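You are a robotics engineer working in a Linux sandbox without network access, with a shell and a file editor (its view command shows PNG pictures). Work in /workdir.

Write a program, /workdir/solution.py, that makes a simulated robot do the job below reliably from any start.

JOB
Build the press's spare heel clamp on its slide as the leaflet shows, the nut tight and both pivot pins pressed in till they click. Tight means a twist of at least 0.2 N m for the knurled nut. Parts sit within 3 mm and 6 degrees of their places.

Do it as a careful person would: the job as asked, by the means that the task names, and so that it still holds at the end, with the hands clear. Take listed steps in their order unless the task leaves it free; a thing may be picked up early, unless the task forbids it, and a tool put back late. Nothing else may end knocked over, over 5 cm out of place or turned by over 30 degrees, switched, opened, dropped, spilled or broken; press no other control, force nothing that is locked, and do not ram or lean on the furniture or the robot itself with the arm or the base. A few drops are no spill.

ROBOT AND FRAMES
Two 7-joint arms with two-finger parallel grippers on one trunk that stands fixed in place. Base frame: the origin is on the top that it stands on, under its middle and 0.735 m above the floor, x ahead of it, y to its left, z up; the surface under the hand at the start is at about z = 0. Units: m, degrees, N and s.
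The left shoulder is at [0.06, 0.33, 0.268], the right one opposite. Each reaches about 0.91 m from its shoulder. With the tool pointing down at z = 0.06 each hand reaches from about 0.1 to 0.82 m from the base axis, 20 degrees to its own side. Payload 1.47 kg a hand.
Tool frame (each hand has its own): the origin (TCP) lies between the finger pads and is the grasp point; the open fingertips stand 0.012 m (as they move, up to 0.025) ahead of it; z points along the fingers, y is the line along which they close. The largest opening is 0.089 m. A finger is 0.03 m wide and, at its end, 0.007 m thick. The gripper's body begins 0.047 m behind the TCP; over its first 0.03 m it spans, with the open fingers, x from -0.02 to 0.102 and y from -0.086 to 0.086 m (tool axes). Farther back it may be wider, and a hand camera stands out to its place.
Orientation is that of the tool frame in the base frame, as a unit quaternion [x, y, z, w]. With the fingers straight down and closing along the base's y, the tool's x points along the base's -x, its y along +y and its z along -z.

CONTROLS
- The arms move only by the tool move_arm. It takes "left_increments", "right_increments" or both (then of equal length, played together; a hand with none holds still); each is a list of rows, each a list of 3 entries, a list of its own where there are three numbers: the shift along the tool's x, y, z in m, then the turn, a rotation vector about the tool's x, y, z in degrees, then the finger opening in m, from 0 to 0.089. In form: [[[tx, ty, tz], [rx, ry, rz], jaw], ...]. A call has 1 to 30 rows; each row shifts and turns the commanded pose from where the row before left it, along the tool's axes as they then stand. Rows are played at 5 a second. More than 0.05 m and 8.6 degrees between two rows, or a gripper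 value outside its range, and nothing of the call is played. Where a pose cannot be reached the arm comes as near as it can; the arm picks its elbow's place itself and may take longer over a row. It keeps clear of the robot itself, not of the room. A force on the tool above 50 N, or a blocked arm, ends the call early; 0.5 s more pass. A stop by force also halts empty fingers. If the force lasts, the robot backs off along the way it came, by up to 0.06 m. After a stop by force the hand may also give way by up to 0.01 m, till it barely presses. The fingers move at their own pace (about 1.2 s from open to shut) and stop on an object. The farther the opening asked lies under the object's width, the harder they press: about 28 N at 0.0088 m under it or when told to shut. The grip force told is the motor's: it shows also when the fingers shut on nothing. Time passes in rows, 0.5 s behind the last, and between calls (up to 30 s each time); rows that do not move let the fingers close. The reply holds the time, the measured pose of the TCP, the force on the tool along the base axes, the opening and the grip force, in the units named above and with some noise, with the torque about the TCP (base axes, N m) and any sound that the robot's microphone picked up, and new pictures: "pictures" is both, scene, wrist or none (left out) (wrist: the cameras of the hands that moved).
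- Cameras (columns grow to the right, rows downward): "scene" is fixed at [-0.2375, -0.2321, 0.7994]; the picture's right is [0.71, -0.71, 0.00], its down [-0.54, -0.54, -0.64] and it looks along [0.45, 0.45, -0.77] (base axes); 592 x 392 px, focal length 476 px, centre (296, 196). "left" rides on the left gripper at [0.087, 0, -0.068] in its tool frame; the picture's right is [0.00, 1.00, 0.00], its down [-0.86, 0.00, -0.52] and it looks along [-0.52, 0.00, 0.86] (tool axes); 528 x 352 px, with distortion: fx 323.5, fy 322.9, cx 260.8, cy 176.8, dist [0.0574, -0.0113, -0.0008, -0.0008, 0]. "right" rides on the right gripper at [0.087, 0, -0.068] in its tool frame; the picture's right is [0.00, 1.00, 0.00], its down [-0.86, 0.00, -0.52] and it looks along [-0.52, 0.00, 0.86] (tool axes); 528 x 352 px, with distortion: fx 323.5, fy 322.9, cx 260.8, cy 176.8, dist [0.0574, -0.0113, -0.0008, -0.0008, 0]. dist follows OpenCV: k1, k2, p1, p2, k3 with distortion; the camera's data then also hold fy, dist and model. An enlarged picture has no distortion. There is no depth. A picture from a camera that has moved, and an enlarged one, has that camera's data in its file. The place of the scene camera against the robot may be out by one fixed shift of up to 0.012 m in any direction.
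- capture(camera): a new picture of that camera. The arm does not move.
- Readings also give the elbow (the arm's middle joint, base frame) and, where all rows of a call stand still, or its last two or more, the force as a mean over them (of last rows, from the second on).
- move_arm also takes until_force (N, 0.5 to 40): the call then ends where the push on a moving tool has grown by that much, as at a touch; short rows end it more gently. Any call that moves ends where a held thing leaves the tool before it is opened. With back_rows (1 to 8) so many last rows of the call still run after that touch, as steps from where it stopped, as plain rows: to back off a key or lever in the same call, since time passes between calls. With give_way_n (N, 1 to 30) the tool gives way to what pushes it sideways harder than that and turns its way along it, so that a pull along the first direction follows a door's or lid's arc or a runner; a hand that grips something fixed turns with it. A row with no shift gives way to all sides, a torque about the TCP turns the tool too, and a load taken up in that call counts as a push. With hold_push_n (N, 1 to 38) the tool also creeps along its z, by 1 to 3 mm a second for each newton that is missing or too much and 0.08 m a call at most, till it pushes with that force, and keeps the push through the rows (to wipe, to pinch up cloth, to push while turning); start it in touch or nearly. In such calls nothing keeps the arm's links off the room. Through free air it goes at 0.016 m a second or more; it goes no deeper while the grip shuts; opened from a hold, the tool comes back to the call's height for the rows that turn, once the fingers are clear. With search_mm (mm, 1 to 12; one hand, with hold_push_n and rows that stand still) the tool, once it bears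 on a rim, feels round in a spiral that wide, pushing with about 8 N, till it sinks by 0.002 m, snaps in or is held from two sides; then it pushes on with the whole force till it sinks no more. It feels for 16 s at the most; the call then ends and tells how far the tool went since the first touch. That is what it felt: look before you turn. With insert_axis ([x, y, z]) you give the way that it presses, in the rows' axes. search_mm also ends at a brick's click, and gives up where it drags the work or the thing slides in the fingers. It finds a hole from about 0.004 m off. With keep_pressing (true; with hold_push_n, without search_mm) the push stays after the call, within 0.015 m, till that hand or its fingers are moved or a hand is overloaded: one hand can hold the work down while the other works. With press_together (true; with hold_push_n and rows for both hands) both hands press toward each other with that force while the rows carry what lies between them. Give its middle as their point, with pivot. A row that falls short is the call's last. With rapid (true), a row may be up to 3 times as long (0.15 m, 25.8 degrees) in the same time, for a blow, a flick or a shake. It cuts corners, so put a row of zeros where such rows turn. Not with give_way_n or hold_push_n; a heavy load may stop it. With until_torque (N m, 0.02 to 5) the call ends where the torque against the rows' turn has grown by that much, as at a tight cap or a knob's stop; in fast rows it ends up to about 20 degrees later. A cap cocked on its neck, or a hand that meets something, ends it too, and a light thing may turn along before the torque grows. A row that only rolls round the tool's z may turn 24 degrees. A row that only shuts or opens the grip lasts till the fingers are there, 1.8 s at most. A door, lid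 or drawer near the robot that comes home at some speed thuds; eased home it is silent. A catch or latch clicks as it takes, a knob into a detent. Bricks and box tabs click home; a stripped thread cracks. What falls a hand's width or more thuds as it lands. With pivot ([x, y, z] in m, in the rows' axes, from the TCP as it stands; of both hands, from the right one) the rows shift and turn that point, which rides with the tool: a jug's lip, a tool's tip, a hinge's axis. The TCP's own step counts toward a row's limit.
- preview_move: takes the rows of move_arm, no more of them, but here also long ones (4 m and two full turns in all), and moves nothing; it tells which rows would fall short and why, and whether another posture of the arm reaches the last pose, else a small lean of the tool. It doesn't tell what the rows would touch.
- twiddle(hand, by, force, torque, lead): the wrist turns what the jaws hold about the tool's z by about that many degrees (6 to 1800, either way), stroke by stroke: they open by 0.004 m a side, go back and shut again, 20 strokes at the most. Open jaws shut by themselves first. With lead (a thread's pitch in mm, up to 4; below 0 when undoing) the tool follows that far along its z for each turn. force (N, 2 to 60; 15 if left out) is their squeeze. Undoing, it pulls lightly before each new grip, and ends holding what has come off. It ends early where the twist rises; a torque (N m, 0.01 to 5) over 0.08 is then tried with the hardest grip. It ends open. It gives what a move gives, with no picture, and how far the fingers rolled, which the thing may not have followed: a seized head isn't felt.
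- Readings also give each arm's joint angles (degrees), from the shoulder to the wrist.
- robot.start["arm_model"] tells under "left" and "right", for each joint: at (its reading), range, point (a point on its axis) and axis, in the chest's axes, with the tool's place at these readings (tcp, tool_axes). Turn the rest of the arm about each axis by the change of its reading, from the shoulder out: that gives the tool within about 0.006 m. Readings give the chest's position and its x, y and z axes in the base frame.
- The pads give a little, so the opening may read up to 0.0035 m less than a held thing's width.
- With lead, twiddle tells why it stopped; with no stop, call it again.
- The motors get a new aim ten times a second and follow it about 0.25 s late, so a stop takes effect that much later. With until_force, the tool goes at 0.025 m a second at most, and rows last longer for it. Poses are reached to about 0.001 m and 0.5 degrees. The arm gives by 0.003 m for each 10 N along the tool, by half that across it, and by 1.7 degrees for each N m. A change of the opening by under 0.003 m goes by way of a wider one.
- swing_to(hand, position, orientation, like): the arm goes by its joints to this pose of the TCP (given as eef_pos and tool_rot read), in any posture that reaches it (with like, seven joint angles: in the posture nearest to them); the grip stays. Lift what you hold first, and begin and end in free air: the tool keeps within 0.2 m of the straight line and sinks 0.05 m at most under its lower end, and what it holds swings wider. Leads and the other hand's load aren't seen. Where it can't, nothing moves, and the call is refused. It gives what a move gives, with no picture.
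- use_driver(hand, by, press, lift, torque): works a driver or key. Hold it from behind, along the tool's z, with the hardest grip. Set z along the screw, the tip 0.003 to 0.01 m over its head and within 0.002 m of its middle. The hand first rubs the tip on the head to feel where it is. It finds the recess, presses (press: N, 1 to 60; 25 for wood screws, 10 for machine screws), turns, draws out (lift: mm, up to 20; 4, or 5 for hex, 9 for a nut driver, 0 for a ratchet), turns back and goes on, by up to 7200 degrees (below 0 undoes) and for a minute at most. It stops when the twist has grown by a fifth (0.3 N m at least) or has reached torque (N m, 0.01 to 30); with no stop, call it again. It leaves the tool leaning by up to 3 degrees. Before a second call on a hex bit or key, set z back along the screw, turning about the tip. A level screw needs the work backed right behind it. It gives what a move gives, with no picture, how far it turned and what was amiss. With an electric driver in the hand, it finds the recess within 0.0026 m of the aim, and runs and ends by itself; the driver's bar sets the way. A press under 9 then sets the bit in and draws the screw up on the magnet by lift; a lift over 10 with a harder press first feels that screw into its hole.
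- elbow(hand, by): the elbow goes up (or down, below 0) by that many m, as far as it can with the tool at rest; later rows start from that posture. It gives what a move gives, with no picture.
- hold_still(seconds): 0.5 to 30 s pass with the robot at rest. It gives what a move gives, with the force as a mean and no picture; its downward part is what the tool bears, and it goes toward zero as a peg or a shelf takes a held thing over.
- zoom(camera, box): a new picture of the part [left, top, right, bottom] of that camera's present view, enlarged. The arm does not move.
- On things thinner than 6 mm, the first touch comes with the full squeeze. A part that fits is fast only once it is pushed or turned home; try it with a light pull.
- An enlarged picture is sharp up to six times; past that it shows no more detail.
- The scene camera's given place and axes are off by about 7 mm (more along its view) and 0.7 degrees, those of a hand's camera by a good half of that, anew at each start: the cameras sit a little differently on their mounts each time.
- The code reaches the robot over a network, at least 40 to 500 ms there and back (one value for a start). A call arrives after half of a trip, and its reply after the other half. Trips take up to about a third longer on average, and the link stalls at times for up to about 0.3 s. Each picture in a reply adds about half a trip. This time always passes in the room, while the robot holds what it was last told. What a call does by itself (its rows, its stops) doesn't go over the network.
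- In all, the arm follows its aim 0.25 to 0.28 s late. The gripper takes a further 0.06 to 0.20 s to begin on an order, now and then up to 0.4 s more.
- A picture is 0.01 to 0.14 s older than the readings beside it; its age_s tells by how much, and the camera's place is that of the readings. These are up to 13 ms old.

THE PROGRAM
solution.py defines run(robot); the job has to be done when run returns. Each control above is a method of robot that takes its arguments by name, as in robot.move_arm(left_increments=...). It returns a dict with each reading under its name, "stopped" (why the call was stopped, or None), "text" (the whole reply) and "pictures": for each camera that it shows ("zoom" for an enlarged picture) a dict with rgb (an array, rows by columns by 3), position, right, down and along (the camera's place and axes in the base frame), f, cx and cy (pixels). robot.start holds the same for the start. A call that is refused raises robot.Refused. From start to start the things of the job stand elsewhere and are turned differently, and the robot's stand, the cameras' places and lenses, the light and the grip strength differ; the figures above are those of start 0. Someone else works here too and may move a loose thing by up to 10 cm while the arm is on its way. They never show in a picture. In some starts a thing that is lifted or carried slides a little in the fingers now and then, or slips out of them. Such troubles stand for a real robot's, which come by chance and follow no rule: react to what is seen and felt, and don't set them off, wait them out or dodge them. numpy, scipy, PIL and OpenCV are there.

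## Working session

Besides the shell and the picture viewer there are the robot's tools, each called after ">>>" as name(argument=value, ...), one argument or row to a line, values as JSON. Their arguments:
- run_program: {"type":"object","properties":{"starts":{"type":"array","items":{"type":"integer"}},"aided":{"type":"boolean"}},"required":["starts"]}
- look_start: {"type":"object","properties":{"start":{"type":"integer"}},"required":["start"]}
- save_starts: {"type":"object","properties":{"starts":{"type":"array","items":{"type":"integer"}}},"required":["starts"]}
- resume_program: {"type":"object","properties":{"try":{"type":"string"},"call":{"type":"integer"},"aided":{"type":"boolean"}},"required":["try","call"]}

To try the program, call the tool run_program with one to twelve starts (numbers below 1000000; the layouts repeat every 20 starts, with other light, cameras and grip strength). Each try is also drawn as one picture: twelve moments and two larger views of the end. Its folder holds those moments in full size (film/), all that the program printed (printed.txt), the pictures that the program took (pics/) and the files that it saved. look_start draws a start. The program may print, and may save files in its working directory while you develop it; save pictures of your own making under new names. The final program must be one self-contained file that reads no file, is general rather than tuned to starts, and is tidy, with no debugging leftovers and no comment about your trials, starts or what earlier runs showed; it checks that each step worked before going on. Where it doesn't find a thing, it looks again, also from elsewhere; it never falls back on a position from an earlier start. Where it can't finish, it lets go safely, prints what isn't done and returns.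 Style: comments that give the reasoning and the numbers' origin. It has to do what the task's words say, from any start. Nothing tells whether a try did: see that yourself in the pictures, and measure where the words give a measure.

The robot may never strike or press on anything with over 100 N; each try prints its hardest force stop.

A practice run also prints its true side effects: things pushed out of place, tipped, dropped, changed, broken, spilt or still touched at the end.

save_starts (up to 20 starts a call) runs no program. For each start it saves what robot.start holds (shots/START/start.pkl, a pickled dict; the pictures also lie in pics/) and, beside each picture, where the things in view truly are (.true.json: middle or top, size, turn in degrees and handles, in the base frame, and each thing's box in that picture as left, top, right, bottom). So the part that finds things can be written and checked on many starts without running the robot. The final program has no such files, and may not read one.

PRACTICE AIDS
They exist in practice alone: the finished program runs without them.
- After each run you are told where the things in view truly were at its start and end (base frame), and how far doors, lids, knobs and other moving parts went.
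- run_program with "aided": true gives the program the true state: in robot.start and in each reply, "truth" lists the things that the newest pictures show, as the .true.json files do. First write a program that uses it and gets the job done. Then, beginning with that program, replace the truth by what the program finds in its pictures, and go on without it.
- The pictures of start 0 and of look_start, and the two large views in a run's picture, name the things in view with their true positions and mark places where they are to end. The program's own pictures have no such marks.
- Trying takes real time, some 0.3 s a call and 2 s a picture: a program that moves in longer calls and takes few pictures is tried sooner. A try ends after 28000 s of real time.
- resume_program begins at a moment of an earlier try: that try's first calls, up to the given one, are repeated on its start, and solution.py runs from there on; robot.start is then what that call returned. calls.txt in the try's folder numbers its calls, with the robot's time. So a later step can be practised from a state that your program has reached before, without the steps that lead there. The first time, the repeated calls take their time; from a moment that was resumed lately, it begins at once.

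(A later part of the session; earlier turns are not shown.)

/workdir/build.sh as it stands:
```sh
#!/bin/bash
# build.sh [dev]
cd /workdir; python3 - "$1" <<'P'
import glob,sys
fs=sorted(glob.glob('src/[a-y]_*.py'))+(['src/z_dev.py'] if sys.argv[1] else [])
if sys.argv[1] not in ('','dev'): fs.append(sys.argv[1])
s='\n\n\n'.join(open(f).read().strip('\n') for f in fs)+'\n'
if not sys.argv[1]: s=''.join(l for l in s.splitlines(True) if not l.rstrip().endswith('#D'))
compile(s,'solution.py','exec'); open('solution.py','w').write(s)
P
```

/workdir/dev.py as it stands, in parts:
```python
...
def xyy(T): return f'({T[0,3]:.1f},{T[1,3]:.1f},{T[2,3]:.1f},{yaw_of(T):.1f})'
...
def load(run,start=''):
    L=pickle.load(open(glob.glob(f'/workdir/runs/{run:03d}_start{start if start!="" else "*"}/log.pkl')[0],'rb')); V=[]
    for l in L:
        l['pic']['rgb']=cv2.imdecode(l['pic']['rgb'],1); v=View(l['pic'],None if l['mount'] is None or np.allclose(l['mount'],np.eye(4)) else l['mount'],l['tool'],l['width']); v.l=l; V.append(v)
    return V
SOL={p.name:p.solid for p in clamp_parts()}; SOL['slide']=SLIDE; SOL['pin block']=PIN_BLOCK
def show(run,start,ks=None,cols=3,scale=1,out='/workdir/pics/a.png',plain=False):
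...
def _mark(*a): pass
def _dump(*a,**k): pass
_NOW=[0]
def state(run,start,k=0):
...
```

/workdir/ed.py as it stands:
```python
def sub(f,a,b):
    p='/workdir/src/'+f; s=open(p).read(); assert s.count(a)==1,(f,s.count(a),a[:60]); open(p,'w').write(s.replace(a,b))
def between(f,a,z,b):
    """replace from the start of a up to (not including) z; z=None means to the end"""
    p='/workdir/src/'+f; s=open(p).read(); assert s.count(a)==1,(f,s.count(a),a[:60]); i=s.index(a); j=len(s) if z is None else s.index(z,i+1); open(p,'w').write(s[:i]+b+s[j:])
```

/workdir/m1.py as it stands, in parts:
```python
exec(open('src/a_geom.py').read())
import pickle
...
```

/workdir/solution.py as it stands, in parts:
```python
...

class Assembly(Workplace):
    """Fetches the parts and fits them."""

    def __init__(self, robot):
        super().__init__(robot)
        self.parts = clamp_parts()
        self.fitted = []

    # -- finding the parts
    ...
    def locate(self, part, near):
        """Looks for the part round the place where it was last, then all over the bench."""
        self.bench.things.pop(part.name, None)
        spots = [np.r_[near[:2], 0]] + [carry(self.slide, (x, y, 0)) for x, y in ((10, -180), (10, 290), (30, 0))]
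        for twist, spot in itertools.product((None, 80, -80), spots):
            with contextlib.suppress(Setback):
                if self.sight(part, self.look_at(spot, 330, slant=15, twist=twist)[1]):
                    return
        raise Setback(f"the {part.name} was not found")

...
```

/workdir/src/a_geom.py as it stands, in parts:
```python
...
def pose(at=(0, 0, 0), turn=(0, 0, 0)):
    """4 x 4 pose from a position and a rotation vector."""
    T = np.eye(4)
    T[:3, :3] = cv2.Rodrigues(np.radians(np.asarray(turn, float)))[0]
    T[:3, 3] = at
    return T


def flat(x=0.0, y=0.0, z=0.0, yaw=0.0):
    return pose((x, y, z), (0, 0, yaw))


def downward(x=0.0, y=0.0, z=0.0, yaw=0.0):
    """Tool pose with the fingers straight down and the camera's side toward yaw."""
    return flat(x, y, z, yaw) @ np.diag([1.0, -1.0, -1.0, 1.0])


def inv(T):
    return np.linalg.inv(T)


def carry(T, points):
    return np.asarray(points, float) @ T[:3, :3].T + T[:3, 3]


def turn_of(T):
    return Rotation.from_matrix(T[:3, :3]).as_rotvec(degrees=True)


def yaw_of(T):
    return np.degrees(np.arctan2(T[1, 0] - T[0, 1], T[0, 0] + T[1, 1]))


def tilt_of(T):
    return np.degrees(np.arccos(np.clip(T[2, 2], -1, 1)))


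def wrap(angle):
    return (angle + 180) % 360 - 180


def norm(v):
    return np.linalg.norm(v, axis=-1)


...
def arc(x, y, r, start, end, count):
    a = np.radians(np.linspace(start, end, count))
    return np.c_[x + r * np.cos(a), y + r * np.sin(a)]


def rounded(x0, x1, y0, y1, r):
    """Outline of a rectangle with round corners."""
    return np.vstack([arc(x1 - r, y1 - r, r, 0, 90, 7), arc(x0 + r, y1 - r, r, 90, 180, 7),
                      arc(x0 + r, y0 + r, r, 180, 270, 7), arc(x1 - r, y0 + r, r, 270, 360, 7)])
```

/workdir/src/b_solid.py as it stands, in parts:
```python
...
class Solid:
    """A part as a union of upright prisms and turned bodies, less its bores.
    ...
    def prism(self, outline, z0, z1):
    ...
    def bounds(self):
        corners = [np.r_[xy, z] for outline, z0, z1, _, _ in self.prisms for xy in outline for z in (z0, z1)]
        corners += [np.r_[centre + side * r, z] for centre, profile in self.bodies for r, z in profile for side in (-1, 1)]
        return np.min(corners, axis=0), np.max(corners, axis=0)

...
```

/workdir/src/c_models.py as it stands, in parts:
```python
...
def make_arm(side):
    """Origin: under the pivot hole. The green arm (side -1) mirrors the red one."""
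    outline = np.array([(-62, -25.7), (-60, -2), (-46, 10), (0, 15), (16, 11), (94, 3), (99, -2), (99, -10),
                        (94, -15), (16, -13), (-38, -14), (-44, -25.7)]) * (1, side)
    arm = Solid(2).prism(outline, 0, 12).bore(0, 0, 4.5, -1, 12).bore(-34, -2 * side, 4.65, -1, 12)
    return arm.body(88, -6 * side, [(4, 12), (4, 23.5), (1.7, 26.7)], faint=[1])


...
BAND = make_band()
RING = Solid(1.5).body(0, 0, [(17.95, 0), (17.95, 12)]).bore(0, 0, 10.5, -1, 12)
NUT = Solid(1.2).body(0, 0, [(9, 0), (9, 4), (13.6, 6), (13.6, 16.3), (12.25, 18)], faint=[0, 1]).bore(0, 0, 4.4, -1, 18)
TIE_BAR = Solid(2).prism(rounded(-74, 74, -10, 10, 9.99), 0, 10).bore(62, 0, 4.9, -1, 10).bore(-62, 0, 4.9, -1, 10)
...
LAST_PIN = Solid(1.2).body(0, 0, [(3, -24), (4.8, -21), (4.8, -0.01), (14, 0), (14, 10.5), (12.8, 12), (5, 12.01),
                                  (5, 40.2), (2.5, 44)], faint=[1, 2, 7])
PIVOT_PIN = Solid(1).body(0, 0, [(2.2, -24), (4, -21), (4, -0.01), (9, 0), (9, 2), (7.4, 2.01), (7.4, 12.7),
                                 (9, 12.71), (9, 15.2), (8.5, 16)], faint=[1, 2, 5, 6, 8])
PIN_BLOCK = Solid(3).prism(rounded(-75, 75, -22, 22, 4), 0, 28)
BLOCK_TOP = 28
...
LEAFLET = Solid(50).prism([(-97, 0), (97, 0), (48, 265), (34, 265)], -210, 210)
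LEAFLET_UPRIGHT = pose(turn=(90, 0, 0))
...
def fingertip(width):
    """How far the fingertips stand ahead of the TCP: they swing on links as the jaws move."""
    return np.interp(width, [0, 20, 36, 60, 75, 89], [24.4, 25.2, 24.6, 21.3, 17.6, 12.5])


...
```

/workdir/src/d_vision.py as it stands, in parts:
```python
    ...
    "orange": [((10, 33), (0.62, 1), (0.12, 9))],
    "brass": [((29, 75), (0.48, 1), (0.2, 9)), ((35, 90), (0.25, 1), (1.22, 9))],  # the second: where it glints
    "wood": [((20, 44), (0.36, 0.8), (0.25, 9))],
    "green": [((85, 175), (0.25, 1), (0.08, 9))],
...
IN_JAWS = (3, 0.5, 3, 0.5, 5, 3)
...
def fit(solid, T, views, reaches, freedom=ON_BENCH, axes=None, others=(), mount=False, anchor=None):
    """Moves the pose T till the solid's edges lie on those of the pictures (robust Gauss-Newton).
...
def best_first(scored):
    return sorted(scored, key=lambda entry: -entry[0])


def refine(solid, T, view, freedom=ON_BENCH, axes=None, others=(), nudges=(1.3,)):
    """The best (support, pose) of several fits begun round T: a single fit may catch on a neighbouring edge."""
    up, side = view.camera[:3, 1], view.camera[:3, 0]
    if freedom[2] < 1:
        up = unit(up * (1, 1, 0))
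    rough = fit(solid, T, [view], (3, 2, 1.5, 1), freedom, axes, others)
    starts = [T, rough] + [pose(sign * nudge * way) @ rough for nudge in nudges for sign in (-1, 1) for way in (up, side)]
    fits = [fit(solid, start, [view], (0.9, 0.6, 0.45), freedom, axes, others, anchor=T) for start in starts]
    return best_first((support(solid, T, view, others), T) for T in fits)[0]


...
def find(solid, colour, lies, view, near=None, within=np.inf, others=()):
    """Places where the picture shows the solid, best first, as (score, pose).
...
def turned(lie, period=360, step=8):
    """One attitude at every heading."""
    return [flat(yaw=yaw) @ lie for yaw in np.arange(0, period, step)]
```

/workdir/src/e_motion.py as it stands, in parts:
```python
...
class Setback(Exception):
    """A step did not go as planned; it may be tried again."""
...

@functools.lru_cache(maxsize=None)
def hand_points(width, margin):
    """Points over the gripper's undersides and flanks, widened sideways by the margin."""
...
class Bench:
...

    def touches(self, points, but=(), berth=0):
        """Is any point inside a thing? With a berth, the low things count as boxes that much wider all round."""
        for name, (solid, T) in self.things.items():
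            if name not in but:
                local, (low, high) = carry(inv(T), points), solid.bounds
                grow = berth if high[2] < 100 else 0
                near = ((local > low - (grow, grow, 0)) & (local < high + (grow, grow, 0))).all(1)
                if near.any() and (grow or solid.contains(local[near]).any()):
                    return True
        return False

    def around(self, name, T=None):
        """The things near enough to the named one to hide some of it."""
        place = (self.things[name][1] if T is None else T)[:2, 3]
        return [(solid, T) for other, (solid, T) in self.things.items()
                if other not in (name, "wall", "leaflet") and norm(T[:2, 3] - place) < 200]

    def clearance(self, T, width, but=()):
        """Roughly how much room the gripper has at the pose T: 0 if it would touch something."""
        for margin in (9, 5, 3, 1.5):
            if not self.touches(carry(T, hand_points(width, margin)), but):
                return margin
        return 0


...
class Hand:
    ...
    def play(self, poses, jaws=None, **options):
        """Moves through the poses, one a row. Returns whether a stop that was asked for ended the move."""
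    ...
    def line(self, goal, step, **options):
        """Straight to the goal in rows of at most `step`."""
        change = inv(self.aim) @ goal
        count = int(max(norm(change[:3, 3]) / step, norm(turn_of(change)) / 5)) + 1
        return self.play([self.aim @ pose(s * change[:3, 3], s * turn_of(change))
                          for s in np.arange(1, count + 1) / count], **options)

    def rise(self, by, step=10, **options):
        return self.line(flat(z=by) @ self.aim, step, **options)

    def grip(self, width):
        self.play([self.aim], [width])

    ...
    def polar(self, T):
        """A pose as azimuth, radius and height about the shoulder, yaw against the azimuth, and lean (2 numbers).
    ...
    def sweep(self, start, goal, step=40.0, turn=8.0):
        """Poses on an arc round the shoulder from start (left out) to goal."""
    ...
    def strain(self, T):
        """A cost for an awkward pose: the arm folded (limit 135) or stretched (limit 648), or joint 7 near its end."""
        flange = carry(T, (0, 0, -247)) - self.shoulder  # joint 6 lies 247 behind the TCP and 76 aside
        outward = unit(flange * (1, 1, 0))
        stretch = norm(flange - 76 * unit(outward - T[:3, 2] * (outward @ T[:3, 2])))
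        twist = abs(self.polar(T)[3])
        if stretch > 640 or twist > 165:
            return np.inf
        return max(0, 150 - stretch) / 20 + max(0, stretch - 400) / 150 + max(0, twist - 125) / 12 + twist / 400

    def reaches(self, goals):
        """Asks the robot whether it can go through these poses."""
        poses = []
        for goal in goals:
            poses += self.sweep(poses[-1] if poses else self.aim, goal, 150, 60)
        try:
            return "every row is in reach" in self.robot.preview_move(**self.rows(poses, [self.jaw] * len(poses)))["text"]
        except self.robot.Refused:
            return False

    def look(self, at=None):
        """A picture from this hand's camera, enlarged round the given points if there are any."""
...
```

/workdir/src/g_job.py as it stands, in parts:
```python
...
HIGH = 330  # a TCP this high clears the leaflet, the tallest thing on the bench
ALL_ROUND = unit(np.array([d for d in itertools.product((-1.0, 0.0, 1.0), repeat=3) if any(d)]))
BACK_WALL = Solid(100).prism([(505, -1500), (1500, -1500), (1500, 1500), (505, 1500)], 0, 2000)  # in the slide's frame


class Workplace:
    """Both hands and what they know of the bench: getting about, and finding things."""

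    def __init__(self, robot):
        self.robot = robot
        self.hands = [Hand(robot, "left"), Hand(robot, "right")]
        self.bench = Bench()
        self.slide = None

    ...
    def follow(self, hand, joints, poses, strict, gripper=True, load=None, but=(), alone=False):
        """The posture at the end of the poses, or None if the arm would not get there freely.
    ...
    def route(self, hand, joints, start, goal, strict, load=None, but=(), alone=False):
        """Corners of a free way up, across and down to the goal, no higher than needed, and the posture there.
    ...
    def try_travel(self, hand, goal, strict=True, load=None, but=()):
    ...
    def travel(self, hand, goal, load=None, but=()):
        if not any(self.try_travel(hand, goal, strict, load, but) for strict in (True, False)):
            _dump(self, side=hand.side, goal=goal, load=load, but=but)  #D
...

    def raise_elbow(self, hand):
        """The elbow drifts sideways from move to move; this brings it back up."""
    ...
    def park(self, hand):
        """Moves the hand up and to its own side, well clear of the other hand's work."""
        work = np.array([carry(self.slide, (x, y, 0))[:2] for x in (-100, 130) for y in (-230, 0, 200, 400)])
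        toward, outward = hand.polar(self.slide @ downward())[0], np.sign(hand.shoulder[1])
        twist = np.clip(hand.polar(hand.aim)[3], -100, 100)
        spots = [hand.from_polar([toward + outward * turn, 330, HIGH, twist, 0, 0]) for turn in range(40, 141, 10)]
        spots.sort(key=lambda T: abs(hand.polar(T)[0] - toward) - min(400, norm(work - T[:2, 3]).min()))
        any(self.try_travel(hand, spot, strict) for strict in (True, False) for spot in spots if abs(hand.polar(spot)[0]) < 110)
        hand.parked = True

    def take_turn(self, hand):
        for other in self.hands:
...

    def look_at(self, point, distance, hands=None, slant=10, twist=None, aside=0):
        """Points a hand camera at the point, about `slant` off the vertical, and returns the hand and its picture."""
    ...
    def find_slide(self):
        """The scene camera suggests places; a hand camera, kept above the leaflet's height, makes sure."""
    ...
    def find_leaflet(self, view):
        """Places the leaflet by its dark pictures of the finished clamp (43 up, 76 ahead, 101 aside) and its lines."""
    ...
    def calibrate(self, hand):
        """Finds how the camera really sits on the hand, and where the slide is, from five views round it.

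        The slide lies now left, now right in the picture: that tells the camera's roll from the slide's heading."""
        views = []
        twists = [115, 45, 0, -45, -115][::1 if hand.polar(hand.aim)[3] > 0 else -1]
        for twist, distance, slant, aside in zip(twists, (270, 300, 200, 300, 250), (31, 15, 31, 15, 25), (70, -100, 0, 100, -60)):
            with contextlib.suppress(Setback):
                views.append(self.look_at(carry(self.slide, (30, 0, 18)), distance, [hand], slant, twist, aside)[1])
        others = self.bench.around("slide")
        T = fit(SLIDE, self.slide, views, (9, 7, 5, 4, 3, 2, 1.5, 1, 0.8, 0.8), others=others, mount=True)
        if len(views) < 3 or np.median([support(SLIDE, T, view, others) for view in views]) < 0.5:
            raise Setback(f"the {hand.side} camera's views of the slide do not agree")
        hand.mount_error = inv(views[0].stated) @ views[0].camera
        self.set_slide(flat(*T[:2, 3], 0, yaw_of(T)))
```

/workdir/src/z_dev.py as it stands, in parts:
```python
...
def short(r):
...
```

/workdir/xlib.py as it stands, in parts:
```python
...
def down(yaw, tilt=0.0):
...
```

```bash
cd /workdir && cat > src/f_parts.py <<'E'
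# ---------------------------------------------------------------- the leaflet's steps

@dataclasses.dataclass(eq=False)
class Grasp:
    tips: np.ndarray  # the tool's frame, moved to the fingertips, in the part's frame
    width: float      # between the shut jaws
    cost: float
    short: float = 0  # the fingers keep the part this far above its seat; it slides the rest of the way

    @property
    def tool(self):
        return self.tips @ flat(z=-fingertip(self.width))


@dataclasses.dataclass(eq=False)
class Part:
    name: str
    solid: Solid
    colour: str
    seat: np.ndarray  # its pose on the slide
    symmetry: int     # the turn about its z that leaves it the same; 0 for round parts
    depth: float      # how far above its seat it first meets its stud, boss or hole
    grasps: list
    proud: float = 0  # how far above its seat it rests till it is screwed or pressed down
    wide_berth: tuple = (0, 0, 0)  # sideways offset on the way down, to pass the band's wall

    @property
    def is_pin(self):
        return self.solid in (LAST_PIN, PIVOT_PIN)

    def box(self, T, margin):
        low, high = self.solid.bounds
        return carry(T, list(itertools.product(*zip(low - (margin, margin, 0), high + (margin, margin, 0)))))


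def from_above(at, yaw, width, lowest, pitch_cost, cost=0.0):
    """Grasps with the pads' middle line through `at` and the fingers' lowest corner at the height `lowest`.

    They are upright or pitched: a pitched tool gets closer to the arm's own base."""
    grasps = []
    for pitch in (0, -10, 10, -20, 20):
        lean = np.radians(abs(pitch))
        beyond = (at[2] - lowest - 13 * np.sin(lean)) / np.cos(lean)  # 13: half a fingertip, less its rounding
        tips = downward(*at, yaw) @ pose(turn=(0, pitch, 0)) @ flat(z=beyond)
        grasps.append(Grasp(tips, width, cost + pitch_cost * abs(pitch) / 10))
    return grasps


def from_aslant(x, z, width, short):
    """For a round part on its side: taken 60 off the vertical with the camera on top, it is seated 30 off it."""
    return [Grasp(downward(x, 0, z) @ pose(turn=(0, -30, 0)), width, 10, short)]


def clamp_parts():
    """The parts in the leaflet's order, steps 2 to 8."""
    def arm(name, colour, side):
        # Gripped just behind its centre of mass, square to the mean of the two tapering flanks.
        grasps = [g for yaw in (0, 180) for g in from_above((32, -1.8 * side, 7), yaw - 3.7 * side, 23.7, 2.2, 1.0)]
        return Part(name, make_arm(side), colour, flat(20, 68 * side, 18), 360, 11, grasps, wide_berth=(0, 4 * side, 0))

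    def pivot_pin(name, side):
        grasps = from_above((0, 0, 9), 0, 17.8, 1, 2.0) + from_aslant(4.6, -2.8, 17.8, 11)
        return Part(name, PIVOT_PIN, "black", flat(20, 68 * side, 30), 0, 24, grasps, proud=3)

    # The band is held by its wall: round the bend, where the inner pad rests on its two edges, or by a leg.
    band = [g for way, yaw in itertools.product((0, -30, 30, -55, 55), (-90, 90))
            for g in from_above((*arc(-61, 0, 34, way, way, 1)[0], 29), way + yaw, 14, 18, 1.0, abs(way) / 100)]
    band += [g for side, yaw in itertools.product((-1, 1), (0, 180))
             for g in from_above((-77, 36.4 * side, 29), yaw - 1.6 * side, 9.3, 18, 1.0, 1.0)]
    # The bar is held off its middle where the nut would be in the fingers' way.
    bar = [g for x in (0, -18, 18) for yaw in (0, 180) for g in from_above((x, 0, 6), yaw, 19.8, 2.2, 1.2, abs(x) / 60)]
    last_pin = from_above((0, 0, 29), 0, 10, 14.5, 0.6) + from_aslant(0, -1, 27.8, 9)
    return [
        Part("height ring", RING, "brass", flat(0, 0, 18), 0, 8, from_above((0, 0, 7), 0, 35.6, 2.2, 1.0)),
        Part("last pin", LAST_PIN, "steel", flat(0, 0, 30), 0, 20, last_pin),
        Part("heel band", BAND, "orange", flat(71, 0, 18), 360, 26, band),
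        Part("knurled nut", NUT, "brass", flat(71, 0, 28), 0, 16, from_above((0, 0, 11), 0, 27.3, 4, 1.5), proud=8),
        arm("red arm", "red", 1),
        arm("green arm", "green", -1),
        pivot_pin("red arm's pivot pin", 1),
        pivot_pin("green arm's pivot pin", -1),
        Part("tie bar", TIE_BAR, "brass", flat(108, 0, 30, 90), 180, 15, bar),
    ]
E
python3 - <<'E'
from ed import *
sub('d_vision.py','((35, 90), (0.25, 1), (1.22, 9))]','((35, 90), (0.25, 1), (1.15, 9)), ((0, 360), (0, 1), (1.33, 9))]')
sub('d_vision.py','''    "brass": [((29, 75), (0.48, 1), (0.2, 9)), ((35''','''    "brass": [((29, 75), (0.48, 1), (0.2, 9)),
              ((35''')
sub('d_vision.py','# the second: where it glints','# where it glints')
sub('e_motion.py','''        """A cost for an awkward pose: the arm folded (limit 135) or stretched (limit 648), or joint 7 near its end."""
''','''        """A cost for an awkward pose: the arm folded (limit 135) or stretched (limit 648), joint 7 near its end,
        or the wrist near the other arm's shoulder."""
''')
between('e_motion.py',"        if stretch > 640","    def reaches",'''        gap = norm(flange[:2] + (0, 2 * self.shoulder[1]))
        if stretch > 640 or twist > 165 or gap < 200 or T[2, 2] > -0.3:
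            return np.inf
        return (max(0, 150 - stretch) / 15 + max(0, stretch - 400) / 150 + max(0, twist - 125) / 12 + twist / 400
                + max(0, 280 - gap) / 20)

''')
sub('e_motion.py','''        for margin in (9, 5, 3, 1.5):
''','''        if carry(T, hand_points(width, -1.5))[:, 2].min() < 0.5:
            return 0
        for margin in (9, 5, 3, 1.5):
''')
between('g_job.py',"BACK_WALL =","class Workplace",'''# In the slide's frame: the wall, and the back of the bench beside the work, where things may be as tall as the leaflet.
BACK_WALL = Solid(100).prism(rounded(505, 1500, -1500, 1500, 1), 0, 2000).prism(rounded(240, 505, -1500, -330, 1), 0, 265)


''')
sub('g_job.py',"toward + outward * turn, 330, HIGH","toward + outward * turn, 410, HIGH")
sub('g_job.py',"[115, 45, 0, -45, -115]","[95, 40, 0, -40, -95]")
E
cat > src/h_assembly.py <<'E'
class Assembly(Workplace):
    """Finds the parts, fetches them and fits them."""

    def __init__(self, robot):
        super().__init__(robot)
        self.parts = clamp_parts()

    # -- finding the parts

    def survey(self):
        """Notes the slide, the leaflet behind it and the parts that lie on either side of it."""
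        views = self.find_slide()
        further = (self.look_at(carry(self.slide, (150, y, 0)), 440, slant=0)[1] for y in (0, 130, -130))
        if not any(self.find_leaflet(view) for view in itertools.chain(views, further)):
            self.bench.things["leaflet"] = (LEAFLET, self.slide @ flat(260) @ LEAFLET_UPRIGHT)  # as near as it could stand
        views = views[:1] + [self.look_at(carry(self.slide, (10, y, 0)), 420, slant=0)[1] for y in (290, -180)]
        for view, part in itertools.product(views, self.parts):
            self.sight(part, view)

    def place_of(self, part):
        return self.bench.things.get(part.name, (None, None))[1]

    def guesses(self, part, view, near, within):
        """Lists of poses that the part may have, the likelier kinds first."""
        if self.place_of(part) is not None:
            yield [fit(part.solid, self.place_of(part), [view], (7, 5, 4), others=self.bench.around(part.name))]
        if part.is_pin:
            for score, block in find(PIN_BLOCK, "wood", turned(flat(), 180), view, near, within + 60)[:1]:
                if score > 0.75:
                    self.bench.things["pin block"] = (PIN_BLOCK, levelled(block, 0))
                yield [block @ flat(x, 0, BLOCK_TOP) for x in ((0,) if part.solid is LAST_PIN else (-52, 52))]
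        else:
            lies = turned(flat(), part.symmetry) if part.symmetry else [flat()]
            yield [T for _, T in find(part.solid, part.colour, lies, view, near, within)[:3]]

    def sight(self, part, view):
        """Looks for the loose part in the picture and notes where it is."""
        known = self.place_of(part)
        near, within = (carry(self.slide, (0, 60, 0)), 450) if known is None else (known[:3, 3], 130)
        taken = [T[:3, 3] for name, (solid, T) in self.bench.things.items() if name != part.name and not solid.prisms]
        found = [(0, None)]
        for guesses in self.guesses(part, view, near, within):
            for T in guesses:
                score, T = refine(part.solid, T, view, others=self.bench.around(part.name, T))
                on_leaflet = self.bench.touches(np.linspace(T[:3, 3], view.eye, 60), only=["leaflet"])
                if norm(taken - T[:3, 3]).min() > 15 and not on_leaflet:
                    found = best_first(found + [(score, T)])
            if found[0][0] > 0.8:
                break
        score, T = found[0]
        if score > 0.3: print('  sight', view.k, part.name, round(score, 2), xyy(T)); _mark(view, part.name, T)  #D
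        if score > 0.62:
            self.bench.things[part.name] = (part.solid, levelled(T, BLOCK_TOP if part.is_pin else 0))
        return score > 0.62

    def locate(self, part, near=None):
        """Looks for the part round the given place, then all over the bench, and again from other sides."""
        self.bench.things.pop(part.name, None)
        spots = [] if near is None else [np.r_[near[:2], 0]]
        spots += [carry(self.slide, (x, y, 0)) for x, y in ((10, -180), (10, 290), (30, 0))]
        for twist, spot in itertools.product((None, 80, -80), spots):
            with contextlib.suppress(Setback):
                if self.sight(part, self.look_at(spot, 330, slant=15, twist=twist)[1]):
                    return
        raise Stuck(f"the {part.name} was not found")

    # -- planning

    def seat_of(self, part):
        """The part's pose when it is home. The pins and the bar follow the play that the arms have taken up."""
        red, green = (self.place_of(arm) for arm in self.parts if arm.name.endswith("arm"))
        seat = self.slide @ part.seat
        if part.solid is PIVOT_PIN:
            seat[:2, 3] = (seat[:2, 3] + (red if part.seat[1, 3] > 0 else green)[:2, 3]) / 2
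        if part.solid is TIE_BAR:
            a, b = carry(red, (88, -6, 0)), carry(green, (88, 6, 0))
            seat = flat(*(a + b)[:2] / 2, seat[2, 3], np.degrees(np.arctan2(*(a - b)[1::-1])))
        return seat

    def tool_poses(self, hand, part, T, hold, opening):
        """(cost, tool pose), cheapest first, with the part at T or turned by its symmetry and the tool at `hold` on it."""
        poses = []
        for spin in range(0, 360, part.symmetry or 15):
            tool = T @ flat(yaw=spin) @ hold
            if hand.strain(tool) < np.inf:
                poses.append((hand.strain(tool), tool))
        roomy = ((cost, self.bench.clearance(tool, opening, but=[part.name]), tool) for cost, tool in cheapest_first(poses))
        return cheapest_first(itertools.islice(((cost + 4 / room, tool) for cost, room, tool in roomy if room), 6))

    def can_visit(self, hand, stops, strict):
        """Can the hand get to each (pose above, pose below) in turn?"""
        joints, corners = hand.joints, [hand.aim]
        for above, below in stops:
            way, joints = self.route(hand, joints, corners[-1], above, strict)
            if way is None or self.follow(hand, joints, hand.sweep(above, below), strict, gripper=False) is None:
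                return False
            corners += way + [below, above]
        return hand.reaches(corners[1:-1])

    def choose(self, choices):
        """The cheapest of the (cost, hand, stops, ...) that can be carried out."""
        choices = cheapest_first(choices)
        for hand in dict.fromkeys(choice[1] for choice in choices):
            self.take_turn(hand)
            self.raise_elbow(hand)
            own = [choice for choice in choices if choice[1] is hand][:40]
            for _, strict, choice in cheapest_first((choice[0] + 2 * (not strict), strict, choice) for choice in own for strict in (True, False)):
                if self.can_visit(hand, choice[2], strict):
                    print('  choose', hand.side, round(choice[0], 2), round(choices[0][0], 2), strict, [hand.polar(s[1]).round() for s in choice[2]])  #D
                    return choice[1:]
        _dump(self)  #D
        raise Setback("neither hand can get there")

    def hover(self, part, tool):
        """From the tool's pose at the part's seat, its pose with the part just clear of its stud or hole."""
        return pose(self.slide[:3, :3] @ part.wide_berth + (0, 0, part.depth + 10)) @ tool

    def plan(self, part):
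        """The hand, its pose for taking the part, and the grasp, such that it can also seat the part."""
        choices = []
        for hand, grasp in itertools.product(self.hands, part.grasps):
            picks = self.tool_poses(hand, part, self.place_of(part), grasp.tool, grasp.width + GAPE)
            seat = flat(z=grasp.short) @ self.seat_of(part)
            puts = self.tool_poses(hand, part, seat, grasp.tool, grasp.width + LET_GO) if picks else []
            for (pick_cost, pick), (put_cost, put) in itertools.product(picks[:4], puts[:3]):
                cost = pick_cost + put_cost + grasp.cost + abs(hand.polar(pick)[3] - hand.polar(put)[3]) / 400
                cost += 0.5 * hand.parked + sum(3 for T in self.failed if norm(turn_of(inv(T) @ pick)) < 25)
                choices.append((cost, hand, [(pick @ BACKED_OFF, pick), (self.hover(part, put), put)], grasp))
        hand, stops, grasp = self.choose(choices)
        return hand, stops[0][1], grasp

    # -- taking a part

    def approach(self, part):
        """Brings an open hand over the part and has a close look. Returns the plan, made to fit what it sees."""
        for _ in range(5):
            hand, pick, grasp = self.plan(part)
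            if hand.mount_error is None:
                self.calibrate(hand)
                print('  cal', hand.side, xyy(self.slide), hand.mount_error[:3, 3], turn_of(hand.mount_error))  #D
                continue
            before, hand.jaw = self.place_of(part), grasp.width + GAPE
            self.travel(hand, pick @ BACKED_OFF)
            if not self.sight(part, hand.look(part.box(before, 20))) and not self.sight(part, hand.look()):
                raise Setback("it is not where it was")
            alike = (self.place_of(part) @ flat(yaw=spin) @ inv(before) for spin in range(0, 360, part.symmetry or 1))
            change = min(alike, key=lambda T: norm(turn_of(T)))
            if (norm((change @ pick - pick)[:3, 3]) < 12 and norm(turn_of(change)) < 8
                    and self.bench.clearance(change @ pick, hand.jaw, but=[part.name])):
                return hand, change @ pick, grasp
        raise Setback("it does not stay put")

    def pick(self, part):
        """Shuts a hand on the part. Returns the hand, the grasp and the part's pose in the tool's frame."""
        hand, pick, grasp = self.approach(part)
        hand.line(pick @ flat(z=-35), 12)
        if hand.line(pick, 4, until_force=6) and (inv(pick) @ hand.T)[2, 3] < -3:
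            self.failed.append(pick)
            trouble = "the fingers met something on the way to it"
        else:
            hand.grip(0)
            held = inv(hand.T) @ pick @ inv(grasp.tool)
            held[1, 3] = inv(grasp.tool)[1, 3]  # the jaws centre the part
            print('  grip', hand.width.round(1), 'miss', (inv(pick) @ hand.T)[:3, 3], hand.force)  #D
            if abs(hand.width - grasp.width) < 3.5:
                return hand, grasp, held
            trouble = "the fingers did not shut on it"
        hand.grip(grasp.width + GAPE)
        hand.line(pick @ BACKED_OFF, 12)
        raise Setback(trouble)

    def see_held(self, hand, part, held):
        """The part's pose in the jaws as it is now: it may have slid on the way."""
        view = hand.look(part.box(hand.T @ held, 10))
        score, T = refine(part.solid, hand.T @ held, view, IN_JAWS, hand.T @ flat(z=18))
        print('  held', view.k, round(score, 2), (inv(hand.T) @ T)[:3, 3] - held[:3, 3], turn_of(inv(hand.T) @ T @ inv(held)), hand.width.round(1)); _mark(view, part.name, T)  #D
        return inv(hand.T) @ T

    # -- seating it

    def bring(self, hand, part, grasp, held):
        """Carries the part to just above its seat. Returns the tool's pose at which the part would be home."""
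        seat = flat(z=grasp.short) @ self.seat_of(part)
        poses = self.tool_poses(hand, part, seat, inv(held), grasp.width + LET_GO)
        poses = cheapest_first((cost + norm(turn_of(inv(hand.aim) @ T)) / 100, flat(z=-grasp.short) @ T) for cost, T in poses)
        for strict, (_, home) in itertools.product((True, False), poses):
            if self.try_travel(hand, self.hover(part, home), strict, carry(held, part.solid.points[::3])):
                return home
        _dump(self, held=held)  #D
        raise Setback("there is no free way to its seat")

    def insert(self, hand, part, grasp, held):
        """Lowers the part onto its stud or into its hole, feeling for the way in if it lands on the rim."""
        rest = max(part.proud, grasp.short)
        for spiral in (3, 4, 5):
            seat = self.bring(hand, part, grasp, held) @ held
            held = self.see_held(hand, part, held)
            home = seat @ inv(held)
            hand.line(flat(z=part.depth + 3) @ home, 3)
            hand.line(flat(z=rest - 2) @ home, 1.5, until_force=5)
            print('  down', hand.T[:3, 3] - home[:3, 3], hand.force)  #D
            if hand.T[2, 3] - home[2, 3] > rest + 2.5:
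                hand.play([hand.aim] * 3, hold_push_n=10, search_mm=spiral, insert_axis=(-hand.aim[2, :3]).tolist())
                print('  search', hand.T[:3, 3] - home[:3, 3], hand.force, short(hand.reply)[40:])  #D
            if hand.T[2, 3] - home[2, 3] < rest + 2.5:
                return
            hand.rise(home[2, 3] + part.depth + 10 - hand.aim[2, 3], 3)
        raise Setback("it does not go onto its seat")

    def let_go(self, hand, width):
        hand.grip(width + LET_GO)
        hand.line(hand.aim @ flat(z=-20), 5)
        hand.line(hand.aim @ flat(z=-50), 15)

    def check(self, hand, part, proud=0.0, view=None):
        """Makes sure by a picture that the part is at its seat. Returns how high it stands above it."""
        seat = self.slide @ part.seat
        view = view or hand.look(part.box(seat, 15))
        # One picture cannot tell a shift from a rise: parts on a bolt's axis are free in height, the others sideways.
        freedom = (0.4, 0.4, 6, 0.5, 0.5, 1) if part.proud else (4, 4, 0.1, 0.1, 0.1, 4)
        score, T = refine(part.solid, flat(z=proud) @ seat, view, freedom, others=self.bench.around(part.name, seat))
        miss = inv(seat) @ T
        print('  check', view.k, part.name, round(score, 2), xyy(miss)); _mark(view, part.name, T)  #D
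        if score < 0.55 or norm(miss[:2, 3]) > 3 or (part.symmetry and abs(yaw_of(miss)) > 5):
            raise Setback("it does not sit in its place")
        self.bench.things[part.name] = (part.solid, T)
        return miss[2, 3]

    def put_on(self, part):
        """One attempt at fetching the part and setting it on its seat. Returns how high it stands above that."""
        hand, grasp, held = self.pick(part)
        origin = hand.aim
        del self.bench.things[part.name]
        try:
            hand.rise(12 - part.solid.bounds[0][2], 5)
            self.insert(hand, part, grasp, held)
        except Slipped:
            raise
        except Setback:
            self.put_back(hand, part, grasp, held, origin)
            raise
        finally:
            self.last_seen = hand.T[:3, 3]
        self.let_go(hand, grasp.width)
        return self.check(hand, part, part.proud)

    def put_back(self, hand, part, grasp, held, origin):
        """Sets the held part down where it came from or, if there is no way there, on whatever lies below."""
        with contextlib.suppress(Setback):
            self.travel(hand, flat(z=12 - part.solid.bounds[0][2]) @ origin, carry(held, part.solid.points[::3]))
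        with contextlib.suppress(Setback):
            hand.rise(origin[2, 3] - 2 - hand.aim[2, 3], 2, until_force=4)
            if part.is_pin and not grasp.short and hand.T[2, 3] > origin[2, 3] + 10:
                hand.play([hand.aim] * 3, hold_push_n=8, search_mm=4, insert_axis=(-hand.aim[2, :3]).tolist())
        self.let_go(hand, grasp.width)

    # -- the nut and the pivot pins

    def tighten(self, part, height):
        """Runs the nut down and tightens it. The band's wall leaves the fingers room for short strokes only."""
        seat, choices = self.seat_of(part), []
        for hand, grasp, spin in itertools.product(self.hands, part.grasps, (0, 180)):
            ends = [seat @ flat(yaw=spin + angle) @ grasp.tool for angle in (STROKE, 0, -STROKE)]
            cost = max(hand.strain(T) for T in ends) + grasp.cost + 2 * hand.parked
            if cost < np.inf and all(self.bench.clearance(T, grasp.width + LET_GO, but=[part.name]) for T in ends):
                choices.append((cost, hand, [(flat(z=height + 30) @ ends[1], ends[1])], flat(yaw=spin) @ grasp.tool))
        hand, stops, hold = self.choose(choices)
        opened = hand.jaw = part.grasps[0].width + LET_GO

        def turning(start, end, step):
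            """Tool poses round the stud, clockwise from above, with the nut at its present height."""
            angles = np.linspace(start, end, int(np.ceil(abs(end - start) / step)) + 1)
            return [seat @ flat(0, 0, max(height, 0), -angle) @ hold for angle in angles]

        self.travel(hand, stops[0][0])
        hand.line(turning(0, 0, 1)[0], 5, until_force=6)
        step = 24 if abs(hold[2, 2]) > 0.9999 else 8  # a pure roll may take longer rows
        for _ in range(12):
            for _ in range(int(np.clip(height / 0.6, 1, 4))):  # four strokes take the nut down by about 0.5
                stroke = turning(-STROKE, STROKE, step)
                hand.line(stroke[0], 5)
                for _ in range(1 if step > 8 else 2):
                    # A light grip (about 10 N) slips harmlessly once the nut is down.
                    hand.play((stroke + stroke[::-1]) * (12 // len(stroke)), ([23] * len(stroke) + [opened] * len(stroke)) * (12 // len(stroke)))
                height -= 0.5
            height = self.check(hand, part, max(height, 0))
            if height < 0.7:
                break
        for _ in range(14 if height < 1.5 else 0):
            stroke = turning(-STROKE, STROKE, 2.5)
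            hand.line(stroke[0], 5)
            hand.grip(0)
            tight = hand.play(stroke[1:], until_torque=NUT_TORQUE)
            print('  tight', tight, hand.moment)  #D
            hand.grip(opened)
            if tight:
                hand.line(turning(0, 0, 1)[0], 5)
                self.let_go(hand, opened - LET_GO)
                if self.check(hand, part) < 1.5:
                    return
                raise Stuck("the nut is jammed above its seat")
        raise Setback("it does not run down and get tight")

    def press(self, part, height):
        """Presses a pivot pin home with the shut fingertips."""
        head, choices = self.seat_of(part) @ flat(z=16), []
        for hand, pitch in itertools.product(self.hands, (0, -10, 10, -20, 20)):
            # A pitched fingertip bears with its lower corner.
            hold = downward() @ pose(turn=(0, pitch, 0)) @ flat(12 * np.sign(pitch), 0, -fingertip(0))
            for cost, tool in self.tool_poses(hand, part, head, hold, 0)[:3]:
                choices.append((cost + abs(pitch) / 5 + 2 * hand.parked, hand, [(flat(z=height + 6) @ tool, tool)]))
        hand, [(above, home)] = self.choose(choices)
        hand.jaw = 0
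        self.travel(hand, above)
        hand.grip(0)
        for force in (10, 20, 30, 38):
            hand.line(flat(z=-14) @ home, 0.7, until_force=force)
            print('  press', force, hand.T[:3, 3] - home[:3, 3], hand.force, short(hand.reply))  #D
            clicked = "click" in hand.reply["text"]
            hand.line(above, 4)
            if clicked:
                break
        hand.jaw = 30
        hand.line(hand.aim @ flat(z=-45), 15)
        self.check(hand, part, 0)
        if not clicked:
            raise Setback("it does not click")

    def fit_part(self, part):
        """One step of the leaflet, tried again after setbacks."""
        height, self.failed, self.last_seen = None, [], None
        for _ in range(7):
            try:
                if height is None:
                    if self.last_seen is not None or self.place_of(part) is None:
                        self.locate(part, self.last_seen)
                    self.last_seen = self.place_of(part)[:3, 3]
                    height = self.put_on(part)
                if part.solid is NUT:
                    self.tighten(part, height)
                if part.solid is PIVOT_PIN:
                    self.press(part, height)
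                return
            except Setback as trouble:
                print(f"{part.name}: {trouble}")
                print('SETBACK', _NOW[0], self.last_seen)  #D
        raise Stuck(f"the {part.name} could not be fitted")
E
cat > src/y_run.py <<'E'
def run(robot):
    job = Assembly(robot)
    to_do = list(job.parts)
    try:
        job.survey()
        while to_do:
            print('==', to_do[0].name, _NOW[0])  #D
            job.fit_part(to_do[0])
            to_do.pop(0)
    except (Setback, Stuck) as trouble:
        print(f"Stopped: {trouble}. Not done: {', '.join(part.name for part in to_do)}.")
    else:
        print("The heel clamp is built.")
E
python3 - <<'E'
from ed import *
sub('h_assembly.py','class Assembly(','''GAPE = 14    # the jaws open this much wider than a part on the way to it
LET_GO = 7   # and this much to let go of it among the fitted parts
BACKED_OFF = flat(z=-70)  # from here the hand camera has the grasp in the middle of its picture
STROKE = 18  # either way; at 23 a finger's corner would meet the band
NUT_TORQUE = 0.35  # N m: the 0.2 asked for, with room for the wrist sensor's noise of about 0.04


class Assembly(''')
sub('e_motion.py','''@functools.lru_cache''','''class Stuck(Exception):
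    """The job cannot go on."""


@functools.lru_cache''')
sub('e_motion.py',"def touches(self, points, but=(), berth=0):","def touches(self, points, but=(), berth=0, only=None):")
sub('e_motion.py',"            if name not in but:","            if name not in but and name in (only or self.things):")
sub('a_geom.py','''def wrap(''','''def levelled(T, z):
    return flat(*T[:2, 3], z, yaw_of(T))


def wrap(''')
sub('d_vision.py','''def refine(''','''def cheapest_first(priced):
    return sorted(priced, key=lambda entry: entry[0])


def refine(''')
E
cat > mock.py <<'E'
"""kinematic mock: checks the planner on all layouts offline"""
from dev import *
import dev
class Refused(Exception): pass
def world(i):
    """true poses from the start's truth lists"""
    return pickle.load(open('worlds.pkl','rb'))[i]
E
rm mock.py; cat > t.py <<'E'
from dev import *
w,s=state(17,13)
w.failed=[]
for p in w.parts:
    t=time.time(); out=[]
    seat=w.slide@p.seat
    for h in w.hands:
        for g in p.grasps:
            r=w.tool_poses(h,p,flat(z=g.short)@seat,g.tool,g.width+LET_GO)
            if r: out.append((round(r[0][0]+g.cost,1),h.side[0],int(round(180-tilt_of(r[0][1]))),w.bench.clearance(r[0][1],g.width+LET_GO,but=[p.name])))
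    print(p.name,[(float(a),b,c,d) for a,b,c,d in sorted(out)[:6]],round(time.time()-t,1))
    w.bench.things[p.name]=(p.solid,seat)
    if p.solid is NUT: print([[w.bench.clearance(seat@flat(yaw=sp+a)@g.tool,g.width+LET_GO,but=[p.name]) for a in (0,10,14,18)] for g in p.grasps for sp in (0,180)])
E
python3 t.py
```

```text
height ring [(3.8, 'r', 20, 5), (5.6, 'r', 10, 9), (6.0, 'r', 20, 5), (8.1, 'l', 20, 5), (8.1, 'r', 0, 5)] 0.3
last pin [(2.3, 'r', 20, 9), (4.5, 'r', 10, 9), (4.6, 'r', 20, 5), (6.9, 'r', 0, 5), (10.5, 'r', 30, 9), (13.6, 'l', 30, 9)] 0.3
heel band [(3.1, 'r', 20, 9), (3.3, 'r', 20, 9), (3.4, 'r', 20, 9), (3.5, 'r', 20, 9), (3.8, 'r', 20, 9), (4.1, 'r', 20, 9)] 0.3
knurled nut [(2.3, 'r', 10, 5), (3.5, 'r', 0, 5), (3.8, 'r', 20, 5), (5.9, 'l', 20, 5), (6.0, 'l', 20, 5), (6.6, 'l', 10, 5)] 0.8
[[5, 3, 3, 1.5], [5, 3, 3, 1.5], [5, 3, 1.5, 1.5], [0, 0, 0, 0], [5, 5, 3, 3], [5, 3, 1.5, 1.5], [5, 3, 3, 1.5], [0, 0, 0, 0], [5, 5, 5, 3], [5, 3, 3, 1.5]]
red arm [(1.9, 'r', 10, 5), (2.9, 'r', 20, 5), (3.8, 'r', 0, 5), (4.3, 'r', 10, 5), (4.9, 'l', 20, 5), (5.0, 'l', 20, 5)] 0.1
green arm [(2.4, 'r', 10, 5), (2.9, 'r', 20, 5), (4.5, 'r', 0, 5), (5.6, 'r', 10, 5), (6.1, 'r', 20, 5), (7.7, 'r', 0, 5)] 0.0
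red arm's pivot pin [(4.4, 'r', 10, 9), (4.6, 'r', 20, 9), (4.8, 'r', 20, 9), (4.9, 'r', 0, 9), (5.1, 'r', 10, 9), (7.7, 'l', 20, 5)] 0.5
green arm's pivot pin [(5.5, 'r', 20, 5), (5.6, 'r', 10, 9), (6.0, 'r', 20, 5), (6.1, 'r', 0, 5), (6.1, 'r', 10, 9), (12.7, 'r', 30, 1.5)] 0.4
tie bar [(4.4, 'r', 10, 1.5), (4.4, 'r', 10, 1.5), (4.4, 'r', 10, 1.5), (4.4, 'r', 10, 1.5), (5.6, 'r', 20, 1.5), (5.6, 'r', 20, 1.5)] 0.4
```

```bash
cd /workdir && python3 - <<'E'
from ed import *
between('h_assembly.py',"                for _ in range(1 if step > 8 else 2):","                height -= 0.5","""                # A light grip (about 10 N) slips harmlessly once the nut is down.
                hand.play((stroke + stroke[::-1]) * 4, ([23] * len(stroke) + [opened] * len(stroke)) * 4)
""")
E
./build.sh dev
cat > sm.sh <<'E'
#!/bin/bash
# sm.sh RUN : short summary per start
for d in /workdir/runs/$(printf %03d $1)_start*; do echo "## $(basename $d): $(grep '^==' $d/dbg.txt | tail -1)"; grep -v '^  \|^==\|^leaflet\|^SETB\|^$\|^Traceback\|^During' $d/dbg.txt | uniq -c | cut -c6-150; grep -A1 '^  File' $d/dbg.txt | tail -2 | cut -c1-150; done
E
chmod +x sm.sh
```

```text
(no output)
```

>>> run_program(
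  starts=[0,4,7,13],
)

```text
start 0: the program ran to its end; ended at 847 s after 365 calls; force stops 8, the hardest at 62 N; side effects: none; picture: runs/018_start0/film.png
truly, at the start (base frame, m): height ring middle [0.233, -0.069, 0.006], turned 167.0 degrees; last pin middle [0.102, -0.1, 0.038], turned -165.0 degrees; heel band middle [0.219, 0.454, 0.018], turned -105.0 degrees; clamp arm middle [0.28, 0.231, 0.014], turned -98.0 degrees; clamp arm middle [0.273, 0.337, 0.014], turned -88.0 degrees; tie bar middle [0.315, -0.106, 0.005], turned -86.0 degrees; knurled nut middle [0.265, -0.142, 0.009], turned -143.0 degrees; pivot pin middle [0.089, -0.049, 0.024], turned -165.0 degrees; pivot pin middle [0.116, -0.15, 0.024], turned -165.0 degrees; heel clamp leaflet middle [0.537, 0.016, 0.133], turned -105.0 degrees
truly, at the end (base frame, m): height ring middle [0.22, 0.085, 0.024], turned 164.0 degrees; last pin middle [0.22, 0.085, 0.04], turned -175.0 degrees; heel band middle [0.242, 0.084, 0.036], turned -89.0 degrees; clamp arm middle [0.258, 0.148, 0.032], turned -90.0 degrees; clamp arm middle [0.259, 0.022, 0.032], turned -90.0 degrees; tie bar middle [0.315, -0.106, 0.005], turned -86.0 degrees; knurled nut middle [0.291, 0.085, 0.037], turned 180.0 degrees; pivot pin middle [0.089, -0.05, 0.024], turned -165.0 degrees; pivot pin middle [0.24, 0.153, 0.026], turned 84.0 degrees; pin block middle [0.102, -0.1, 0.014], turned -75.0 degrees; heel clamp leaflet middle [0.537, 0.016, 0.133], turned -105.0 degrees; cedar heel block middle [0.292, -0.256, 0.025], turned 4.0 degrees

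start 4: the program ran to its end; ended at 903 s after 290 calls; force stops 0; side effects: none; picture: runs/018_start4/film.png
truly, at the start (base frame, m): height ring middle [0.374, -0.276, 0.006], turned -153.0 degrees; last pin middle [0.279, -0.356, 0.038], turned -135.0 degrees; heel band middle [0.157, 0.157, 0.018], turned -21.0 degrees; clamp arm middle [0.242, 0.018, 0.014], turned -53.0 degrees; clamp arm middle [0.104, -0.104, 0.014], turned -42.0 degrees; tie bar middle [0.501, -0.137, 0.005], turned -22.0 degrees; knurled nut middle [0.456, -0.343, 0.009], turned -121.0 degrees; pivot pin middle [0.243, -0.32, 0.024], turned -135.0 degrees; pivot pin middle [0.316, -0.393, 0.024], turned -135.0 degrees; heel clamp leaflet middle [0.582, 0.012, 0.133], turned -49.0 degrees; pin block middle [0.28, -0.356, 0.014], turned -45.0 degrees; cedar heel block middle [0.564, -0.364, 0.025], turned 49.0 degrees; brass tube middle [0.576, -0.541, 0.018], turned -135.0 degrees; brass tube middle [0.604, -0.513, 0.018], turned -135.0 degrees; tube rest middle [0.59, -0.527, 0.009], turned -45.0 degrees
truly, at the end (base frame, m): height ring middle [0.272, -0.173, 0.024], turned -143.0 degrees; last pin middle [0.273, -0.173, 0.04], turned -122.0 degrees; heel band middle [0.288, -0.157, 0.036], turned -45.0 degrees; clamp arm middle [0.242, 0.018, 0.014], turned -53.0 degrees; clamp arm middle [0.104, -0.104, 0.014], turned -42.0 degrees; tie bar middle [0.501, -0.137, 0.005], turned -22.0 degrees; knurled nut middle [0.322, -0.123, 0.037], turned -104.0 degrees; pivot pin middle [0.316, -0.393, 0.024], turned -135.0 degrees; pin block middle [0.28, -0.356, 0.014], turned -45.0 degrees; heel clamp leaflet middle [0.582, 0.012, 0.133], turned -49.0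 degrees; cedar heel block middle [0.564, -0.364, 0.025], turned 49.0 degrees

start 7: the program ran to its end; ended at 950 s after 322 calls; force stops 0; side effects: none; picture: runs/018_start7/film.png
truly, at the start (base frame, m): height ring middle [0.495, 0.437, 0.006], turned -67.0 degrees; last pin middle [0.59, 0.325, 0.038], turned -79.0 degrees; heel band middle [0.19, -0.029, 0.018], turned 56.0 degrees; clamp arm middle [0.263, 0.174, 0.014], turned 53.0 degrees; clamp arm middle [0.178, 0.131, 0.014], turned 34.0 degrees; tie bar middle [0.371, 0.494, 0.005], turned 21.0 degrees; knurled nut middle [0.422, 0.43, 0.009], turned -33.0 degrees; pivot pin middle [0.539, 0.315, 0.024], turned -79.0 degrees; pivot pin middle [0.641, 0.335, 0.024], turned -79.0 degrees; heel clamp leaflet middle [0.215, 0.59, 0.133], turned 47.0 degrees; cedar heel block middle [0.575, 0.564, 0.025], turned 139.0 degrees; pin block middle [0.59, 0.325, 0.014], turned 11.0 degrees; brass tube middle [0.725, 0.604, 0.018], turned -45.0 degrees; brass tube middle [0.753, 0.576, 0.018], turned -45.0 degrees; tube rest middle [0.739, 0.591, 0.009], turned 45.0 degrees
truly, at the end (base frame, m): height ring middle [0.386, 0.272, 0.024], turned -75.0 degrees; last pin middle [0.385, 0.273, 0.04], turned -87.0 degrees; heel band middle [0.37, 0.288, 0.036], turned 45.0 degrees; clamp arm middle [0.263, 0.174, 0.014], turned 53.0 degrees; clamp arm middle [0.178, 0.131, 0.014], turned 34.0 degrees; tie bar middle [0.371, 0.494, 0.005], turned 21.0 degrees; knurled nut middle [0.335, 0.323, 0.037], turned -112.0 degrees; pivot pin middle [0.539, 0.315, 0.024], turned -79.0 degrees; pivot pin middle [0.641, 0.335, 0.024], turned -79.0 degrees; pin block middle [0.59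, 0.325, 0.014], turned 11.0 degrees; heel clamp leaflet middle [0.215, 0.59, 0.133], turned 47.0 degrees; cedar heel block middle [0.575, 0.564, 0.025], turned 139.0 degrees; shoe care box middle [0.282, -0.517, 0.015], turned 135.0 degrees; blue polish tin middle [0.579, -0.616, 0.015], turned 132.0 degrees; black polish tin middle [0.512, -0.697, 0.015], turned 122.0 degrees

start 13: the program ran to its end; ended at 393 s after 214 calls; force stops 0; side effects: none; picture: runs/018_start13/film.png
truly, at the start (base frame, m): height ring middle [0.21, -0.459, 0.006], turned 176.0 degrees; last pin middle [0.072, -0.509, 0.038], turned -164.0 degrees; heel band middle [0.179, 0.036, 0.018], turned -109.0 degrees; clamp arm middle [0.292, -0.165, 0.014], turned -115.0 degrees; clamp arm middle [0.099, -0.138, 0.014], turned -66.0 degrees; tie bar middle [0.3, -0.469, 0.005], turned -109.0 degrees; knurled nut middle [0.186, -0.523, 0.009], turned -156.0 degrees; pivot pin middle [0.058, -0.459, 0.024], turned -164.0 degrees; pivot pin middle [0.086, -0.559, 0.024], turned -164.0 degrees; brass tube middle [0.124, -0.79, 0.018], turned 180.0 degrees; brass tube middle [0.164, -0.79, 0.018], turned 180.0 degrees; tube rest middle [0.145, -0.79, 0.009], turned -90.0 degrees; heel clamp leaflet middle [0.511, -0.387, 0.133], turned -94.0 degrees; cedar heel block middle [0.242, -0.656, 0.025], turned 4.0 degrees; pin block middle [0.072, -0.509, 0.014], turned -74.0 degrees; cedar side wing middle [0.144, -0.971, 0.024], turned -43.0 degrees
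truly, at the end (base frame, m): height ring middle [0.17, -0.315, 0.024], turned -137.0 degrees; last pin middle [0.17, -0.315, 0.04], turned -75.0 degrees; heel band middle [0.134, 0.009, 0.018], turned -80.0 degrees; clamp arm middle [0.292, -0.165, 0.014], turned -115.0 degrees; clamp arm middle [0.099, -0.138, 0.014], turned -66.0 degrees; tie bar middle [0.3, -0.469, 0.005], turned -109.0 degrees; knurled nut middle [0.186, -0.523, 0.009], turned -156.0 degrees; pivot pin middle [0.058, -0.459, 0.024], turned -164.0 degrees; pivot pin middle [0.086, -0.559, 0.024], turned -164.0 degrees
```

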